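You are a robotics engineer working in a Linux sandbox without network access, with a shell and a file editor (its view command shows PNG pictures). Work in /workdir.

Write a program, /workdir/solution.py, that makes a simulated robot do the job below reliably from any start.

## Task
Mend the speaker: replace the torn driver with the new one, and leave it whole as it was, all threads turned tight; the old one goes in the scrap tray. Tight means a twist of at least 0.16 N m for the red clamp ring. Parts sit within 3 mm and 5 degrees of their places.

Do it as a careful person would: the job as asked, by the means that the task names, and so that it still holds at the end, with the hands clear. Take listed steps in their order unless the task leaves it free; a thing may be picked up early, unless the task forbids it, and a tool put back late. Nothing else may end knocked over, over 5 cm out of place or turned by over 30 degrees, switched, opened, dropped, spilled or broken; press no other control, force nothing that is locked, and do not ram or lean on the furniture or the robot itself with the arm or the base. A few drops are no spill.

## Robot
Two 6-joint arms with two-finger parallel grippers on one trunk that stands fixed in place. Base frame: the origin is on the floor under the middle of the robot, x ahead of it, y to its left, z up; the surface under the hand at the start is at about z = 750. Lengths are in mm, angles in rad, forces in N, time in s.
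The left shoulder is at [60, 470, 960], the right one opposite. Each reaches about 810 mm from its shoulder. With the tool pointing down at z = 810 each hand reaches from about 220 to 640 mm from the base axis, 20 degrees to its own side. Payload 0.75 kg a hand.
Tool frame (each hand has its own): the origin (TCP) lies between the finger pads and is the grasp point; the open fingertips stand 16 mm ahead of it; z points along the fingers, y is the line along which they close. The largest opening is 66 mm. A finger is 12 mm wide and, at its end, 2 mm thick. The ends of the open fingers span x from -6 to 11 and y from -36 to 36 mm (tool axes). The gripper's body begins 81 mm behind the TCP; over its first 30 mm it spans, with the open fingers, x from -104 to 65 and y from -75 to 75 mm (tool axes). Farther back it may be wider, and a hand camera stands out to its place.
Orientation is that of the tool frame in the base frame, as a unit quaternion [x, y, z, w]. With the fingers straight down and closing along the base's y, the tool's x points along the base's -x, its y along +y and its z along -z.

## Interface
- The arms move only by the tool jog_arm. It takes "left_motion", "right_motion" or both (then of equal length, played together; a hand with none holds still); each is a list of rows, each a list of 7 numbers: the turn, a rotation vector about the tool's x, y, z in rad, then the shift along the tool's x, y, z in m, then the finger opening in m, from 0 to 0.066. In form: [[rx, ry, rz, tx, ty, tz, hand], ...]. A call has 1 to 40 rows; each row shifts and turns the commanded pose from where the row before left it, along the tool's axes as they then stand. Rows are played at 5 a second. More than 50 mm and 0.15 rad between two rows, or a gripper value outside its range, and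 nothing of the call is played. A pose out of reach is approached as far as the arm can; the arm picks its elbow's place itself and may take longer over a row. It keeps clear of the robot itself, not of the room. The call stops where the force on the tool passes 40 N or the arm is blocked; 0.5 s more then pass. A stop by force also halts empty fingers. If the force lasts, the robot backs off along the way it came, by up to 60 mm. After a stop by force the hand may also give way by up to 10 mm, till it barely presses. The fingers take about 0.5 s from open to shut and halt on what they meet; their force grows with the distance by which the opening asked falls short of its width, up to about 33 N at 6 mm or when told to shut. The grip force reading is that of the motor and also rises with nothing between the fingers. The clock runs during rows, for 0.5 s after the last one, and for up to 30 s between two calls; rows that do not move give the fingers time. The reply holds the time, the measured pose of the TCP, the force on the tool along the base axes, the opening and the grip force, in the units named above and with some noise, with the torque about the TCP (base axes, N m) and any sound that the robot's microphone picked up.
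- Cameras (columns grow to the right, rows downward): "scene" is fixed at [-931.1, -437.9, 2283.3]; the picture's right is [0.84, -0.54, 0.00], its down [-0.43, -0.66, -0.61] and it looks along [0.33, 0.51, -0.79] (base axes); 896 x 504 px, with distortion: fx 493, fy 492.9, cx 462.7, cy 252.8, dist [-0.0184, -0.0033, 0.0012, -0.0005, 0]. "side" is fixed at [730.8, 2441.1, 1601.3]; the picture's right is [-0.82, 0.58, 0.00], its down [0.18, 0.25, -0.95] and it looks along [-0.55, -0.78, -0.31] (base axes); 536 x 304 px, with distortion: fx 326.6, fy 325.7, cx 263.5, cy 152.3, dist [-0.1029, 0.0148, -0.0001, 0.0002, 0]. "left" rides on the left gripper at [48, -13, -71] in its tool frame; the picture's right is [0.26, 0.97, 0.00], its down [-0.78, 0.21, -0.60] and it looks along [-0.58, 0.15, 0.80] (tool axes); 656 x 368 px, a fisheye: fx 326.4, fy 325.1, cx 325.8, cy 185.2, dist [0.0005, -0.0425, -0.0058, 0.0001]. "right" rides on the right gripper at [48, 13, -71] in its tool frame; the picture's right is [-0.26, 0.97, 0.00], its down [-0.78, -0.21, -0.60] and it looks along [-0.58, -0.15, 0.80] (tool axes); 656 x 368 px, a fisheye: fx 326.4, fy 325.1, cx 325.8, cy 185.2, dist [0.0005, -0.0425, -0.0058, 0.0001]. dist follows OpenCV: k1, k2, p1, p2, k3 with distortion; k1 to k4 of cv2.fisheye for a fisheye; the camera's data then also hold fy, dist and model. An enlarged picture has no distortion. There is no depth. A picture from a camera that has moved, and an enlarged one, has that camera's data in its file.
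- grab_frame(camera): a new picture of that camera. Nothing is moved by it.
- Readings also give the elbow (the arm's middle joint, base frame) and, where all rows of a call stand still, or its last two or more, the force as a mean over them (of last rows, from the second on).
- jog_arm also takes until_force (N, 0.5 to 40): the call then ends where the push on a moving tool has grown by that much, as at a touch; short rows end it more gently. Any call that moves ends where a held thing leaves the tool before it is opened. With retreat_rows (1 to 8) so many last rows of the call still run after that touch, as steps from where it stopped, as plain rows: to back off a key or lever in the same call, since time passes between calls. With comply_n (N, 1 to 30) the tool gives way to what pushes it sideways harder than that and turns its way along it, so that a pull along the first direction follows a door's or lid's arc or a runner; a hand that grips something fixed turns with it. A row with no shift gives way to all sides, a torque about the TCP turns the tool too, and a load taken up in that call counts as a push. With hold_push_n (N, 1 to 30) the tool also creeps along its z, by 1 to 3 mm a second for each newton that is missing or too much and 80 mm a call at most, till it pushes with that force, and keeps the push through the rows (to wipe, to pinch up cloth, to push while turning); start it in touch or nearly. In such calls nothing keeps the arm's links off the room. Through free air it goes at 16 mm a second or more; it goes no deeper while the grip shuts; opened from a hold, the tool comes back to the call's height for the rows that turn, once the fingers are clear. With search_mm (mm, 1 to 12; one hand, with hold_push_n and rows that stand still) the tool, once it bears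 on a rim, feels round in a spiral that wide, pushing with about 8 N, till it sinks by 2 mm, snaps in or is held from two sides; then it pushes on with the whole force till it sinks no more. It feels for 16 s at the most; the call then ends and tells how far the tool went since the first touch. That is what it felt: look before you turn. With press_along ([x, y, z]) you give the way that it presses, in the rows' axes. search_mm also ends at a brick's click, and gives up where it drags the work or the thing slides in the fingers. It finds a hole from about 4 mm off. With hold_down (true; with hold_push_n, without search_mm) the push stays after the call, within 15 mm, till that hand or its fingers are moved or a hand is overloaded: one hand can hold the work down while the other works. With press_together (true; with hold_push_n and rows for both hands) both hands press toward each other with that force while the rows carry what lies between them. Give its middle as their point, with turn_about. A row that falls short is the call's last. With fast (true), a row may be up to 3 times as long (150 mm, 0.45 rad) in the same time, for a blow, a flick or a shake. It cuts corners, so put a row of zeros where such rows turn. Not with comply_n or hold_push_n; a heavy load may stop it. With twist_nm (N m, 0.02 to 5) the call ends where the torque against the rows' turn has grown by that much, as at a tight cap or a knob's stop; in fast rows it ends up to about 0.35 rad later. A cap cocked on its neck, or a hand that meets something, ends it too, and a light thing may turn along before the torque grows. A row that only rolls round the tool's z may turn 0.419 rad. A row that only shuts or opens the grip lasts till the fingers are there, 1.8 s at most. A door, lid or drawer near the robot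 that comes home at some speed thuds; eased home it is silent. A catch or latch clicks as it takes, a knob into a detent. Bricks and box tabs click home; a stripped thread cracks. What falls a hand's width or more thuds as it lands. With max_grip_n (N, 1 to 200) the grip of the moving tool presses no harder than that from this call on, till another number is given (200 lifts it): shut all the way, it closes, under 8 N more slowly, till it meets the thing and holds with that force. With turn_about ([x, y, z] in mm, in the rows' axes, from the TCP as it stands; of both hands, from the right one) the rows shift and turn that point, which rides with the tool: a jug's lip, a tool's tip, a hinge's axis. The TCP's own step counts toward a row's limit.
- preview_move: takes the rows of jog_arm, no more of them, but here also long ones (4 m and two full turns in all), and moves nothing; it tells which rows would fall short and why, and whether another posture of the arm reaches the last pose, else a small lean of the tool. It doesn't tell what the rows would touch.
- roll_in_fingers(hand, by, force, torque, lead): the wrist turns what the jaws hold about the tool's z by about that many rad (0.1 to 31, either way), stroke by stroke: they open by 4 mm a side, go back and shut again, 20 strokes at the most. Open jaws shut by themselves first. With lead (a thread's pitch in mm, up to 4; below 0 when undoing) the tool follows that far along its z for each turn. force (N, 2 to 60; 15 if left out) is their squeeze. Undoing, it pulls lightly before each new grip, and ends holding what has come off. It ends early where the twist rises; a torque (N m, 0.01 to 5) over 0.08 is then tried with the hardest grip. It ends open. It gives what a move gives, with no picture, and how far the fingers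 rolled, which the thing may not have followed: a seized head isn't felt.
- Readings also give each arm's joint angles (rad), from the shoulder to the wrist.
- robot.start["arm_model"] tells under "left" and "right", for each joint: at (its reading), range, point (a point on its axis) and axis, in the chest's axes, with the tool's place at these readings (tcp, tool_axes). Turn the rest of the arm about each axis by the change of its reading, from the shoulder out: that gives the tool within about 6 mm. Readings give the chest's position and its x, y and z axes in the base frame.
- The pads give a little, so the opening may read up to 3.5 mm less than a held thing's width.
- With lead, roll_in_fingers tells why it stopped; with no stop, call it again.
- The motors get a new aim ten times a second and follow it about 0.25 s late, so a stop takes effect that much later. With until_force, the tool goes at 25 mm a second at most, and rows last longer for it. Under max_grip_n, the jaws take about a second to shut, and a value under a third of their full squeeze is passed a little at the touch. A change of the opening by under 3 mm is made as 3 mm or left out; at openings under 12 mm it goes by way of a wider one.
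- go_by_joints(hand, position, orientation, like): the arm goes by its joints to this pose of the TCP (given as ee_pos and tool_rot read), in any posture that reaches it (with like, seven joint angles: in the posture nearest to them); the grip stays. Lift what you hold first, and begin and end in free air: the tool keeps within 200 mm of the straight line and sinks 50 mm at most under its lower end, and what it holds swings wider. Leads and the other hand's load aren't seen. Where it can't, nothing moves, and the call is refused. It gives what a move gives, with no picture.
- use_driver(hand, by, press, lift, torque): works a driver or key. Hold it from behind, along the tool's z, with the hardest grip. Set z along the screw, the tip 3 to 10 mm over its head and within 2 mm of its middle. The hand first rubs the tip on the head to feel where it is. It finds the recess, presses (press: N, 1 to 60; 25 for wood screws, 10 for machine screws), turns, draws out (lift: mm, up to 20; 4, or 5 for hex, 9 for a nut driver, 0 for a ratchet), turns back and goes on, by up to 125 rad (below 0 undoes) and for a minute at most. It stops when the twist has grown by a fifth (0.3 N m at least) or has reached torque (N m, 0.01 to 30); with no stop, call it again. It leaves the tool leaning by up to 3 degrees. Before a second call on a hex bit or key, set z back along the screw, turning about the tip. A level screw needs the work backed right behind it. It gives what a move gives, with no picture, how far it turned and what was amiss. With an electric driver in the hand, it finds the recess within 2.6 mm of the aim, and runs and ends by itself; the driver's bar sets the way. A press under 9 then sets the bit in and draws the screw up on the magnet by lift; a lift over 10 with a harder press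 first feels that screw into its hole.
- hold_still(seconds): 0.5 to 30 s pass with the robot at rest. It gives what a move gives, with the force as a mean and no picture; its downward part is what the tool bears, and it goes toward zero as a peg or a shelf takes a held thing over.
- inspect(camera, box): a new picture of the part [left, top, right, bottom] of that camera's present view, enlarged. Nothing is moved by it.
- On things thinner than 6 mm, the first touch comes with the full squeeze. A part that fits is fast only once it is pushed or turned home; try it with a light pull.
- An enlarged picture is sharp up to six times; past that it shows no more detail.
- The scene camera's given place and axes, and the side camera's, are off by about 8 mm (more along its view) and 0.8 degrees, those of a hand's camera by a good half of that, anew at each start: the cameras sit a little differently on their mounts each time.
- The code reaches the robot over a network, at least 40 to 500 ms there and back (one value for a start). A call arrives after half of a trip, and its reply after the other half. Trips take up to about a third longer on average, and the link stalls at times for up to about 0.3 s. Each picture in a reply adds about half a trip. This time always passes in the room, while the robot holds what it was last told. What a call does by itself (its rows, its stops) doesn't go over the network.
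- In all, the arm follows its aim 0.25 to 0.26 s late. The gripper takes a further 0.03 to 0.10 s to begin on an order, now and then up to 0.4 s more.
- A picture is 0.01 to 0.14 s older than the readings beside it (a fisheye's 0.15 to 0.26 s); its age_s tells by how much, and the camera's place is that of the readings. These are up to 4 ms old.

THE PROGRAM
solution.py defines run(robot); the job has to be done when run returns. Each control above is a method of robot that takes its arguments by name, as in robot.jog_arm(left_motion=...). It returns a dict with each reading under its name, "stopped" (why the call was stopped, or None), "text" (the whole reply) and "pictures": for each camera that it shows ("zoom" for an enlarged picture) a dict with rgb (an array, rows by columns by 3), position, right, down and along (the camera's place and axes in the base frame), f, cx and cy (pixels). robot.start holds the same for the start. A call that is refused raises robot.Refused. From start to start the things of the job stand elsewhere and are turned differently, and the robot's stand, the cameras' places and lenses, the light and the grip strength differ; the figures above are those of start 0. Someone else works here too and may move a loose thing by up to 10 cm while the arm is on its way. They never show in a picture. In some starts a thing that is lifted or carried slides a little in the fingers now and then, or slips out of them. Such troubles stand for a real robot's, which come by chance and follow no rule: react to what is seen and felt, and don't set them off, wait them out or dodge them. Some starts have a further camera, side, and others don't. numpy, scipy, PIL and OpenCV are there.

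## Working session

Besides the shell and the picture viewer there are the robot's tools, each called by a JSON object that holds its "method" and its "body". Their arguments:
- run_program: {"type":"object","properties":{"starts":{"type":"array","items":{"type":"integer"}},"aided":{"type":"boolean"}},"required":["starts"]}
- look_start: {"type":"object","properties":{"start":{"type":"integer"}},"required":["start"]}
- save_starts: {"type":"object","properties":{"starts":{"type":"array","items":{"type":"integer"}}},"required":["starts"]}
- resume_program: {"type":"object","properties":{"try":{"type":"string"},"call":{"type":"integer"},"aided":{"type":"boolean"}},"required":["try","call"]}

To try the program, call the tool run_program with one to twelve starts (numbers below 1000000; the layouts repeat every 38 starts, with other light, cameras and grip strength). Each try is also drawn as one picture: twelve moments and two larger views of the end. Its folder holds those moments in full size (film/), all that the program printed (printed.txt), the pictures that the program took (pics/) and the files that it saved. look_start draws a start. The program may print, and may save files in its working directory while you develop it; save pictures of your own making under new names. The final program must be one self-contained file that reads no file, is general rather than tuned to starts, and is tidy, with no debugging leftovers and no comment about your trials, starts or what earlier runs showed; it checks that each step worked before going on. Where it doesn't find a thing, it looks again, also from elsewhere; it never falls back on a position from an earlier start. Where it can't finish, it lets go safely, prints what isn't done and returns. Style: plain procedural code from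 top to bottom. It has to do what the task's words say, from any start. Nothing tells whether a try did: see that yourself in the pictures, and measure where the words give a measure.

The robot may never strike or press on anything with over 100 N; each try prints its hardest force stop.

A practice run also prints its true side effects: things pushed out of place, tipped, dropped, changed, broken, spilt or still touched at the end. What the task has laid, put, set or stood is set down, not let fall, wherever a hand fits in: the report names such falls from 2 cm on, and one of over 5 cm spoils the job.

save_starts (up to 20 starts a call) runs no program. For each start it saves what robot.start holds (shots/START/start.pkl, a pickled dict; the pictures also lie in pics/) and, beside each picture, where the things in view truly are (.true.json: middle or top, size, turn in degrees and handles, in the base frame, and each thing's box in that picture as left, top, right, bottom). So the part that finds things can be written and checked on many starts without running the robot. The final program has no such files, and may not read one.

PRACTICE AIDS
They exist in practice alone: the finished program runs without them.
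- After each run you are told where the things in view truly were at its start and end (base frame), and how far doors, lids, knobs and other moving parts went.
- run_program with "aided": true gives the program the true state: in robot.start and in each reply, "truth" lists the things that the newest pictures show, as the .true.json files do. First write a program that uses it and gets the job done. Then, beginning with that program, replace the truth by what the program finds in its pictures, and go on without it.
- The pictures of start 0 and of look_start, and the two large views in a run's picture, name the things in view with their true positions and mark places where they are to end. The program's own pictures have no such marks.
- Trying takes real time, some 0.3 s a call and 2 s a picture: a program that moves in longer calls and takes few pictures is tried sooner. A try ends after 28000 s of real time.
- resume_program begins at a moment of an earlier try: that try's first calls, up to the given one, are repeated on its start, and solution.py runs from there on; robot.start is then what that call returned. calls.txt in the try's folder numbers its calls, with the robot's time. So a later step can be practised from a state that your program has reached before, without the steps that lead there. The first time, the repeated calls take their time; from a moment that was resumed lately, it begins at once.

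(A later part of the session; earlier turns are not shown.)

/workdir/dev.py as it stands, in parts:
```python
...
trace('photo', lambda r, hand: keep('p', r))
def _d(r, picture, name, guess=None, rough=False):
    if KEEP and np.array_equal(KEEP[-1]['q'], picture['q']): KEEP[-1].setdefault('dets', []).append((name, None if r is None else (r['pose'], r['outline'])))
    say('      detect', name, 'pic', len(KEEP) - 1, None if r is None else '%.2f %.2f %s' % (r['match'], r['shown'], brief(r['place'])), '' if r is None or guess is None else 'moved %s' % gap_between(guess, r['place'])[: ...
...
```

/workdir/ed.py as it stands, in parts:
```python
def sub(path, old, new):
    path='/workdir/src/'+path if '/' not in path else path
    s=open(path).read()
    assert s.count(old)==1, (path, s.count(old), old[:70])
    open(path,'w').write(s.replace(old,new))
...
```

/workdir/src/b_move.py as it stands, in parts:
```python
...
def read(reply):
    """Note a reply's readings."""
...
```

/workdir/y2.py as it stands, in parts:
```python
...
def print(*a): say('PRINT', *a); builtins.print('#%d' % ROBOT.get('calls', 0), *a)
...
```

```bash
cd /workdir && cat src/f_job.py
```

```text
# ---------------------------------------------------------------- taking and laying

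def has_moved(name, before):
    return distance(before, PLACE[name]) > 15 or abs(wrap(yaw_of(before) - yaw_of(PLACE[name]))) > 0.15


def find(hand, name, heading=None):
    """Look at a thing where it should stand. If it stands elsewhere, the step has to be planned anew."""
    before = PLACE[name]
    if not look_at(hand, name, heading):
        locate(name)
    if has_moved(name, before):
        raise Mishap("the %s has moved" % name)


def confirm(hand, name, picture=None, sure=0.0):
    """Measure a thing anew from where the hand is; a match below sure only tells that it is still there."""
    before = PLACE[name]
    match = see(hand, name, picture)
    if not match or has_moved(name, before):
        raise Mishap("the %s is not where it was" % name)
    if match < sure:
        note(name, before)


def shut(hand, name):
    if abs(grip(hand, 0) - WIDTH[name]) > 2.5:
        raise Mishap("the fingers missed the %s" % name)


def come_round(hand, goal, above):
    """Line the open fingers up this far above a grasp and lower them to it."""
    move(hand, raised(goal, above), step=8)
    settle(hand, raised(goal, above), 1.2, 4)
    move(hand, goal, step=4, free=False)
    if where(hand)[2, 3] > goal[2, 3] + 6:
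        raise Mishap("the fingers came down on something")
    settle(hand, goal, 0.9, 2)


def reach_for(hand, name, turn, lean):
    """Bring the open fingers to the sides of a thing."""
    def goal():
        return grasp_pose(name, PLACE[name], turn, lean)

    ARM[hand]["opening"] = OPENING[name]
    find(hand, name, yaw_of(PLACE[name]) + turn)
    travel(hand, raised(goal(), DEPTH[name] + 25))
    confirm(hand, name, None, 0.7 if name in ROUND else 0.85)
    come_round(hand, goal(), DEPTH[name] + 9)


def note_grasp(hand, name):
    riders = {rider: inv(PLACE[name]) @ PLACE[rider] for rider in PLACE if lies_on(rider, name)}
    for rider in riders:
        del PLACE[rider]
    grasp = inv(where(hand)) @ PLACE.pop(name)
    grasp[1, 3] = 0
    ARM[hand].update(holds=name, grasp=grasp, riders=riders)
    see_held(hand)


def note_release(hand, T):
    arm = ARM[hand]
    PLACE[arm["holds"]], arm["holds"] = T, None
    PLACE.update({rider: T @ seat for rider, seat in arm["riders"].items()})


def holding_at(hand, T):
    """The tool's pose that has the held thing at this pose."""
    return T @ inv(ARM[hand]["grasp"])


def carry(hand, target):
    """Bring the held thing over a pose, low, but clear of all that stands on the way."""
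    arm, start, heights = ARM[hand], held(hand), relief()
    points = np.vstack([corners(arm["holds"]) * [size, size, 1] for size in (0.4, 0.8, 1.15)]
                       + [put(inv(arm["grasp"]), hand_points(arm["width"]))])
    length = max(distance(start, target), 60 * abs(wrap(yaw_of(target) - yaw_of(start))))
    way = [level(between(start, target, s)) for s in np.linspace(0, 1, int(length / 10) + 2)]
    clear = MAT + 10 + np.array([(height_under(heights, put(T, points)) - points[:, 2]).max() for T in way])
    steps = np.abs(np.arange(len(way))[:, None] - np.arange(len(way)))
    tops = (clear - 7 * np.maximum(0, steps - 2)).max(1)
    if start[2, 3] < tops[0] - 3:
        move(hand, raised(where(hand), tops[0] - start[2, 3]), step=5, free=False)
    move(hand, *[holding_at(hand, raised(T, top - T[2, 3])) for T, top in zip(way[1:], tops[1:])], step=15)


def let_go(hand):
    name = ARM[hand]["holds"]
    note_release(hand, level(held(hand)))
    relax(hand)
    grip(hand, OPENING[name])
    move(hand, raised(where(hand), DEPTH[name] + 12), step=4)


def set_down(hand, spot):
    """Stand the held thing on the mat, or in the tray."""
    name = ARM[hand]["holds"]
    carry(hand, spot)
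    see_held(hand)
    move(hand, holding_at(hand, raised(spot, 8)), step=5)
    move(hand, holding_at(hand, raised(spot, -7)), step=2.5, free=False)
    if held(hand)[2, 3] > spot[2, 3] + 5:
        raise Mishap("something lies where the %s was to stand" % name)
    let_go(hand)


def target_of(hand):
    """The seat of the held part; a round one keeps the turn that suits the arm."""
    name = ARM[hand]["holds"]
    seat, T = seat_of(name), held(hand)
    return upright(*seat[:3, 3], yaw_of(T) + wrap(bearing(hand, seat) - bearing(hand, T))) if name in ROUND else seat


def fit_in(hand, entry, rest):
    """Lower the held part into its seat. It meets that at the height entry above it and comes to lie at rest."""
    name = ARM[hand]["holds"]
    for x, y in ((0, 0), (0, 0), (1.3, 0), (-1.3, 0), (0, 1.2), (0, -1.2)):
        carry(hand, target_of(hand))
        picture = photo(hand)
        see_held(hand, picture)
        if name in ROUND:
            confirm(hand, "housing", picture, 0.85)
        target = target_of(hand) @ shift(x, y, 0)
        thread_through(hand, holding_at(hand, raised(target, entry)), entry - rest + 6)
        if held(hand)[2, 3] < target[2, 3] + (entry + rest) / 2:
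            return
    raise Mishap("the %s does not go in" % name)


def fetch(name, target, leans):
    """Take a thing with a hand that reaches the target, handing it on by way of the mat if need be."""
    for _ in range(4):
        (hand, lean, turn, stop), last = next_leg(name, target(), leans)
        if last and name in SEAT:
            find(hand, SEAT[name][0], yaw_of(stop) + turn)
        if last and name == "grille":
            travel(hand, raised(grasp_pose(name, seat_of(name), turn, lean), 25))
            confirm(hand, "housing", None, 0.85)
        reach_for(hand, name, turn, lean)
        shut(hand, name)
        note_grasp(hand, name)
        if last:
            return hand
        set_down(hand, stop)
    raise Mishap("the %s cannot be brought within reach" % name)


def is_seated(name, within):
    return name in PLACE and (np.abs(gap_between(seat_of(name), PLACE[name])[:3]) < within).all()


def check_seated(hand, name, within):
    """See that a part lies in its seat."""
    host = SEAT[name][0]
    for turn in (0, 0.6):
        if not look_at(hand, host, bearing(hand, PLACE[host]) + turn):
            locate(host)
        if see(hand, name) and is_seated(name, within):
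            return
    locate(name)
    raise Mishap("the %s does not lie in its place" % name)


def clear_hands():
    """Put down what the hands hold, open them and take them out of the way. Looks for what has slipped out."""
    lost = []
    for hand in sorted(HANDS, key=lambda hand: -where(hand)[2, 3]):
        arm = ARM[hand]
        name = arm["holds"]
        if name and arm["width"] < WIDTH[name] - 5:
            lost.append(name)
            note_release(hand, upright(*held(hand)[:2, 3], MAT + HEIGHT[name], yaw_of(held(hand))))
        if not arm["holds"] and not arm["parked"]:
            relax(hand)
            grip(hand, 66)
            park(hand)
    for hand in HANDS:
        if ARM[hand]["holds"]:
            set_down(hand, spot_aside(hand))
            park(hand)
    for name in lost:
        locate(name)


# ---------------------------------------------------------------- the ring's thread

STROKE = 2.7   # the wrist rolls this far either way
FREE = 4.8     # the ring rests this far above its seat where its thread begins
PITCH = 1.5


def regrip_ring(hand, angle, way):
    """Open the fingers round the ring on the boss, roll to this angle and grip it anew, ready to turn it that way."""
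    arm = ARM[hand]
    relax(hand)
    if arm["opening"] == 0:
        grip(hand, 55)
    leads = []
    for goal in (angle - 0.1 * way, angle):
        roll(hand, goal, 0.35)
        leads.append(arm["order"][5] - arm["q"][5])
    arm["play"][5] = sorted(leads)
    confirm(hand, "ring")
    T = where(hand)
    settle(hand, grasp_pose("ring", PLACE["ring"], np.arctan2(-T[0, 1], T[1, 1]) - yaw_of(PLACE["ring"]), 0), 1.0)
    shut(hand, "ring")


def twist(hand):
    """The torque that the wrist's roll bears, beyond its friction."""
    arm = ARM[hand]
    lead = arm["order"][5] - arm["q"][5]
    return abs(lead - np.clip(lead, *arm["play"][5])) * STIFFNESS[5]


def housing_turn(hand):
    """By how much the housing has turned on the mat since it was last seen."""
    before = PLACE["housing"]
    see(hand, "housing")
    return wrap(yaw_of(PLACE["housing"]) - yaw_of(before))


def lifts_off(hand):
    """Try whether the gripped ring comes away without the housing."""
    start, housing, ring = where(hand), PLACE["housing"], PLACE["ring"]
    move(hand, raised(start, 8), step=2, free=False)
    picture = photo(hand)
    PLACE["ring"] = raised(ring, 8)
    if see(hand, "housing", picture) and see(hand, "ring", picture):
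        if PLACE["ring"][2, 3] > seat_of("ring")[2, 3] + FREE + 3.5:
            return True
    move(hand, start, step=2, free=False)
    note("housing", housing)
    PLACE["ring"] = ring
    return False


def unscrew(hand):
    """Undo the ring and lift it off. Pressing down keeps the housing from turning along."""
    regrip_ring(hand, -STROKE, 1)
    for force in (12, 17, 23):
        bear_down(hand, force)
        roll(hand, rolled(hand) + 0.7, 0.07)
        if abs(housing_turn(hand)) < 0.1 and twist(hand) < 0.15:
            break
    else:
        raise Mishap("the ring does not come loose")
    for stroke in range(8):
        if stroke:
            regrip_ring(hand, -STROKE, 1)
        bear_down(hand, 3)
        roll(hand, STROKE, 0.3)
        ROBOT["undone"] += 2 * STROKE
        if ROBOT["undone"] > 2 * np.pi * FREE / PITCH and lifts_off(hand):
            note_grasp(hand, "ring")
            move(hand, raised(where(hand), 20), step=4, free=False)
            roll(hand, 0, 0.3)
            return
    raise Mishap("the ring does not come off")


def tighten(hand):
    """Under a firm press, wind the wrist on in small steps. Tells whether the ring took the full twist."""
    regrip_ring(hand, min(STROKE, rolled(hand) + 1.5), -1)
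    bear_down(hand, 12)
    twists = [0.0]
    for count in range(1, 37):
        roll(hand, ARM[hand]["order"][5] * roll_sense(hand) - (0.02 if twists[-1] > 0.3 else 0.04), 0.025)
        twists.append(twist(hand))
        if min(twists[-2:]) > 0.34 or count > 16 and np.mean(twists[-14:]) > 0.22:
            return True
        if count > 12 and np.mean(twists[-12:]) < 0.05:
            break
    return False


def screw_on(hand):
    """Run the gripped ring down its thread and turn it tight."""
    quick = 2 * np.pi * (min(FREE, PLACE["ring"][2, 3] - seat_of("ring")[2, 3]) / PITCH - 0.9)
    for stroke in range(10):
        if stroke:
            regrip_ring(hand, STROKE, -1)
        bear_down(hand, 6)
        start = rolled(hand)
        stopped = quick > 0 and roll(hand, max(-STROKE, start - quick), 0.25, twist_nm=0.15)["stopped"]
        quick -= start - rolled(hand)
        if not stopped and rolled(hand) > 0.1 - STROKE:
            quick = 0
            stopped = roll(hand, -STROKE, 0.08, twist_nm=0.08)["stopped"]
        if stopped and tighten(hand):
            return
    raise Mishap("the ring does not get tight")


# ---------------------------------------------------------------- the steps
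# Each step does what is left of it, so that it can be begun anew after a mishap.

def bring(name, target):
    hand = fetch(name, lambda: target, LEANS)
    set_down(hand, target)
    find(hand, name)


def housing_hand():
    """The hand that works on the housing, which is first brought within its reach if need be."""
    if not worker_for(PLACE["housing"]):
        bring("housing", work_spot("housing"))
    hand = worker_for(PLACE["housing"])
    if not hand:
        raise Mishap("the housing is out of reach")
    return hand


def pull_grille():
    """Hold the housing down with one hand and pull the grille off with the other. Gives that hand."""
    if not (worker_for(PLACE["speaker"], 30) and puller_for(PLACE["speaker"], relief("speaker"))):
        bring("speaker", work_spot("speaker"))
    puller = puller_for(PLACE["speaker"], relief("speaker"))
    if not puller:
        raise Mishap("the speaker is not within reach of both hands")
    holder = OTHER[puller]
    find(holder, "speaker")
    for hand, above in ((holder, 48), (puller, 20)):
        ARM[hand]["opening"] = 66
        travel(hand, raised(pull_poses(PLACE["speaker"], puller)[hand] @ shift(0, 0, -70), 25))
        confirm(hand, "speaker", None, 0.8)
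        come_round(hand, pull_poses(PLACE["speaker"], puller)[hand], above)
        shut(hand, "speaker")
    grasp = inv(where(puller)) @ PLACE["speaker"]
    start = {hand: where(hand) for hand in HANDS}
    for lift in range(4, 37, 4):
        move(puller, raised(start[puller], lift), step=2, free=False)
        rise = {hand: where(hand)[2, 3] - start[hand][2, 3] for hand in HANDS}
        if rise[puller] - rise[holder] > 7:
            break
    if rise[puller] - rise[holder] <= 7 or ARM[puller]["width"] < WIDTH["grille"] - 5:
        raise Mishap("the grille does not come off")
    PLACE["housing"] = raised(PLACE.pop("speaker"), -HEIGHT["grille"])
    PLACE["old driver"], PLACE["ring"] = seat_of("new driver"), seat_of("ring")
    ARM[puller].update(holds="grille", grasp=grasp, riders={})
    away = start[puller][:3, 2] * [-1, -1, 0]
    up = raised(start[puller], 31)
    move(puller, up, step=4, free=False)
    move(puller, shift(*70 * away / np.linalg.norm(away)) @ up, step=8)
    relax(holder)
    grip(holder, 66)
    move(holder, raised(where(holder), 45), step=5)
    park(holder)
    see_held(puller)
    return puller


def put_aside(name):
    """Take a part that has come to lie on the housing off it."""
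    if not on_mat(name, PLACE[name]):
        hand = fetch(name, lambda: PLACE[name], LEANS)
        set_down(hand, spot_aside(hand))


def remove_grille():
    if "speaker" in PLACE:
        hand = pull_grille()
        set_down(hand, spot_aside(hand))
    put_aside("grille")


def remove_ring():
    if is_seated("ring", (3, 3, FREE + 3)):
        hand = housing_hand()
        find(hand, "housing")
        reach_for(hand, "ring", turns(hand, "ring", PLACE["ring"])[0], 0)
        unscrew(hand)
        set_down(hand, spot_aside(hand))
    put_aside("ring")


def scrap_old_driver():
    if not is_seated("old driver", (36, 26, 12)):
        hand = fetch("old driver", lambda: seat_of("old driver"), LEANS)
        carry(hand, target_of(hand))
        confirm(hand, "tray")
        set_down(hand, target_of(hand))
        check_seated(hand, "old driver", (36, 26, 12))


def insert_new_driver():
    if not is_seated("new driver", (2, 2, 2.5)):
        housing_hand()
        hand = fetch("new driver", lambda: seat_of("new driver"), LEANS[:1])
        fit_in(hand, 15, 0)
        let_go(hand)
        check_seated(hand, "new driver", (2, 2, 2.5))


def refit_ring():
    hand = housing_hand()
    if is_seated("ring", (3, 3, FREE + 3)):
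        find(hand, "housing")
        reach_for(hand, "ring", turns(hand, "ring", PLACE["ring"])[0], 0)
        shut(hand, "ring")
    else:
        hand = fetch("ring", lambda: seat_of("ring"), LEANS[:1])
        fit_in(hand, 15.5, FREE)
        note_release(hand, level(held(hand)))
    screw_on(hand)
    relax(hand)
    grip(hand, 55)
    move(hand, raised(where(hand), 25), step=4)
    check_seated(hand, "ring", (2, 2, 1.5))


def refit_grille():
    housing_hand()
    hand = fetch("grille", lambda: seat_of("grille"), LEANS[:1])
    fit_in(hand, 8, 2)
    ROBOT["heard"] = ""
    for force in (10, 17, 24):
        bear_down(hand, force)
    let_go(hand)
    PLACE["speaker"] = PLACE.pop("grille")
    for name in ("housing", "ring", "new driver"):
        del PLACE[name]
    find(hand, "speaker")


def return_speaker():
    """Stand the speaker where it stood at first."""
    home = ROBOT["home"]
    for _ in range(3):
        if distance(PLACE["speaker"], home) < 15 and abs(wrap(yaw_of(PLACE["speaker"]) - yaw_of(home))) < 0.15:
            return
        bring("speaker", home)


def attempt(step):
    for tries in range(7):
        try:
            if tries:
                clear_hands()
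            return step()
        except Mishap as mishap:
            print("Once more:", mishap)
    raise RuntimeError("seven attempts have failed")


def run(robot):
    set_up(robot)
    steps = {"look over the mat": survey,
             "take the grille off": remove_grille,
             "take the clamp ring off": remove_ring,
             "put the torn driver in the scrap tray": scrap_old_driver,
             "put the new driver in": insert_new_driver,
             "screw the clamp ring tight": refit_ring,
             "press the grille on": refit_grille,
             "put the speaker back": return_speaker,
             "clear the hands": clear_hands}
    for k, step in enumerate(steps.values()):
        try:
            attempt(step)
        except (RuntimeError, robot.Refused) as reason:
            print("Stopped: %s. Not done: %s." % (reason, ", ".join(list(steps)[k:])))
            try:
                attempt(clear_hands)
            except (RuntimeError, robot.Refused) as reason:
                print("The hands are not clear: %s." % reason)
            return
    print("The speaker is mended.")
```

```bash
cd /workdir && cat ed.py st.py lg.sh last.sh view.py && python3 - <<'E'
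exec(open('ed.py').read())
sub('dev.py',"def _d(r, picture, name, guess=None, rough=False):","def _d(r, picture, name, guess=None, within=0, rough=False):")
E
grep -n "def _d" dev.py y2.py
```

```text
def sub(path, old, new):
    path='/workdir/src/'+path if '/' not in path else path
    s=open(path).read()
    assert s.count(old)==1, (path, s.count(old), old[:70])
    open(path,'w').write(s.replace(old,new))
def swap(path, name, new):
    "replace a top-level function"
    import re
    path='/workdir/src/'+path
    s=open(path).read()
    m=re.search(r'^def %s\(.*?(?=^\S|\Z)(?<=\n)' % name + '', s[s.index('def %s('%name):].replace('def %s('%name,'def %s('%name,1), re.S|re.M) if False else None
    a=s.index('\ndef %s('%name)+1
    m=re.search(r'\n\n\n(?=\S)', s[a:])
    b=a+m.end() if m else len(s)
    new=new.strip('\n')
    open(path,'w').write(s[:a]+(new+('\n\n\n' if m else '\n') if new else '')+s[b:])
import sys,re,glob
# one-line summary of runs: st.py 028
for d in sorted(glob.glob('/workdir/runs/%s_*'%sys.argv[1])):
    try: L=open(d+'/log.txt').read().split('\n')
    except FileNotFoundError: print(d,'no log'); continue
    t='\n'.join(L)
    fits=[]; cur=None
    for l in L:
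        m=re.search(r'> fit_in (\w+) ([\d.]+)',l)
        if m: fits.append([{'15':'drv','15.50':'ring','8':'gr'}.get(m[2],m[2]),0])
        if '> thread_through' in l and fits: fits[-1][1]+=1
    tw=re.findall(r'tw ([\d.]+).*\n#\d+ <+ tighten = (\w+)',t)
    grip=re.findall(r'grip 0 .* ([\d.]+)$',t,re.M)
    print(d.split('/')[-1], ' '.join('%s:%d'%tuple(f) for f in fits), 'tight',[a+b[0] for a,b in tw], 'snap' if 'snap' in t else '-', 'grip',grip[:1], 'noheld',t.count('see_held False'), 'nodet',len(re.findall(r'detect .* None',t)))
#!/bin/sh
# lg.sh RUN_start FROM TO [filter-out]: log between two call numbers
awk -v a=$2 -v b=$3 '{ if (match($0,/^ *#[0-9]+/)) { s=substr($0,RSTART,RLENGTH); gsub(/[ #]/,"",s); c=s+0 } if (c>=a && c<=b) print }' runs/$1/log.txt | grep -vE "${4:-^$}" | sed -E "s/ lead \[/ L[/; s/\{'name': '[a-z ]*', //; s/'size': [^]]*\], //; s/  +/ /g; s/([0-9]\.[0-9]{2})[0-9]+/\1/g" | cut -c1-${W:-170}
#!/bin/sh
# prints the newest run folder of a start
ls -d runs/*_start$1 runs/*_start$1_* 2>/dev/null | sort | tail -1
import sys,pickle,cv2,numpy as np
exec(open('/workdir/src/a_geom.py').read()); exec(open('/workdir/src/c_vis.py').read())
d=sys.argv[1]; K=pickle.load(open(d+'/keep.pkl','rb')); cols=int(sys.argv[2]); sc=float(sys.argv[3]); tags=[]
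for t in sys.argv[4:]:
    tags+= [str(i) for i in range(int(t.split('-')[0]),int(t.split('-')[1])+1)] if '-' in t else [t]
ims=[]
for i,p in enumerate(K):
    if not tags or p['tag'] in tags or str(i) in tags:
        im=cv2.resize(p['rgb'][:,:,::-1].copy(),None,fx=sc,fy=sc,interpolation=cv2.INTER_CUBIC); cv2.putText(im,'%d %s #%s %s'%(i,p['hand'],p['call'],[(n,r is not None) for n,r in p.get('dets',[])]),(3,14),0,0.45,(0,255,255),1)
        for n,r in p.get('dets',[]):
            if r is not None:
                for u in (pixels(p,put(r[0],r[1][::2,:3]))+0.5)*sc-0.5:
                    if abs(u).max()<5000: cv2.circle(im,(int(u[0]*16),int(u[1]*16)),8,(0,255,0),-1,cv2.LINE_AA,4)
        ims.append(im)
H=max(i.shape[0] for i in ims); W=max(i.shape[1] for i in ims)
rows=[]
for r in range(0,len(ims),cols):
    h=max(i.shape[0] for i in ims[r:r+cols]); row=np.zeros((h,W*cols,3),np.uint8)
    for k,i in enumerate(ims[r:r+cols]): row[:i.shape[0],k*W:k*W+i.shape[1]]=i
    rows.append(row)
cv2.imwrite('/tmp/m.png',np.vstack(rows))
dev.py:86:def _d(r, picture, name, guess=None, rough=False):
Traceback (most recent call last):
  File "<stdin>", line 2, in <module>
  File "<string>", line 3, in sub
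FileNotFoundError: [Errno 2] No such file or directory: '/workdir/src/dev.py'
```

```bash
cd /workdir && python3 - <<'E'
exec(open('ed.py').read())
sub('./dev.py',"def _d(r, picture, name, guess=None, rough=False):","def _d(r, picture, name, guess=None, within=0, rough=False):") if False else None
s=open('y2.py').read(); print(len(s))
E
tail -5 y2.py; sed -n 84,92p dev.py
```

```text
1212
trace('thread_through', lambda r, h, g, d: state('      through', h, g))
import builtins
def print(*a): say('PRINT', *a); builtins.print('#%d' % ROBOT.get('calls', 0), *a)
_run = run
run = wrap_run(_run)
    globals()[fname] = g
trace('photo', lambda r, hand: keep('p', r))
def _d(r, picture, name, guess=None, rough=False):
    if KEEP and np.array_equal(KEEP[-1]['q'], picture['q']): KEEP[-1].setdefault('dets', []).append((name, None if r is None else (r['pose'], r['outline'])))
    say('      detect', name, 'pic', len(KEEP) - 1, None if r is None else '%.2f %.2f %s' % (r['match'], r['shown'], brief(r['place'])), '' if r is None or guess is None else 'moved %s' % gap_between(guess, r['place'])[:3])
trace('detect', _d)
trace('see', lambda r, hand, name, *a, **k: say('      see', name, r, versus(name)))
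trace('find_mount', lambda r, p: say('mount', r))
```

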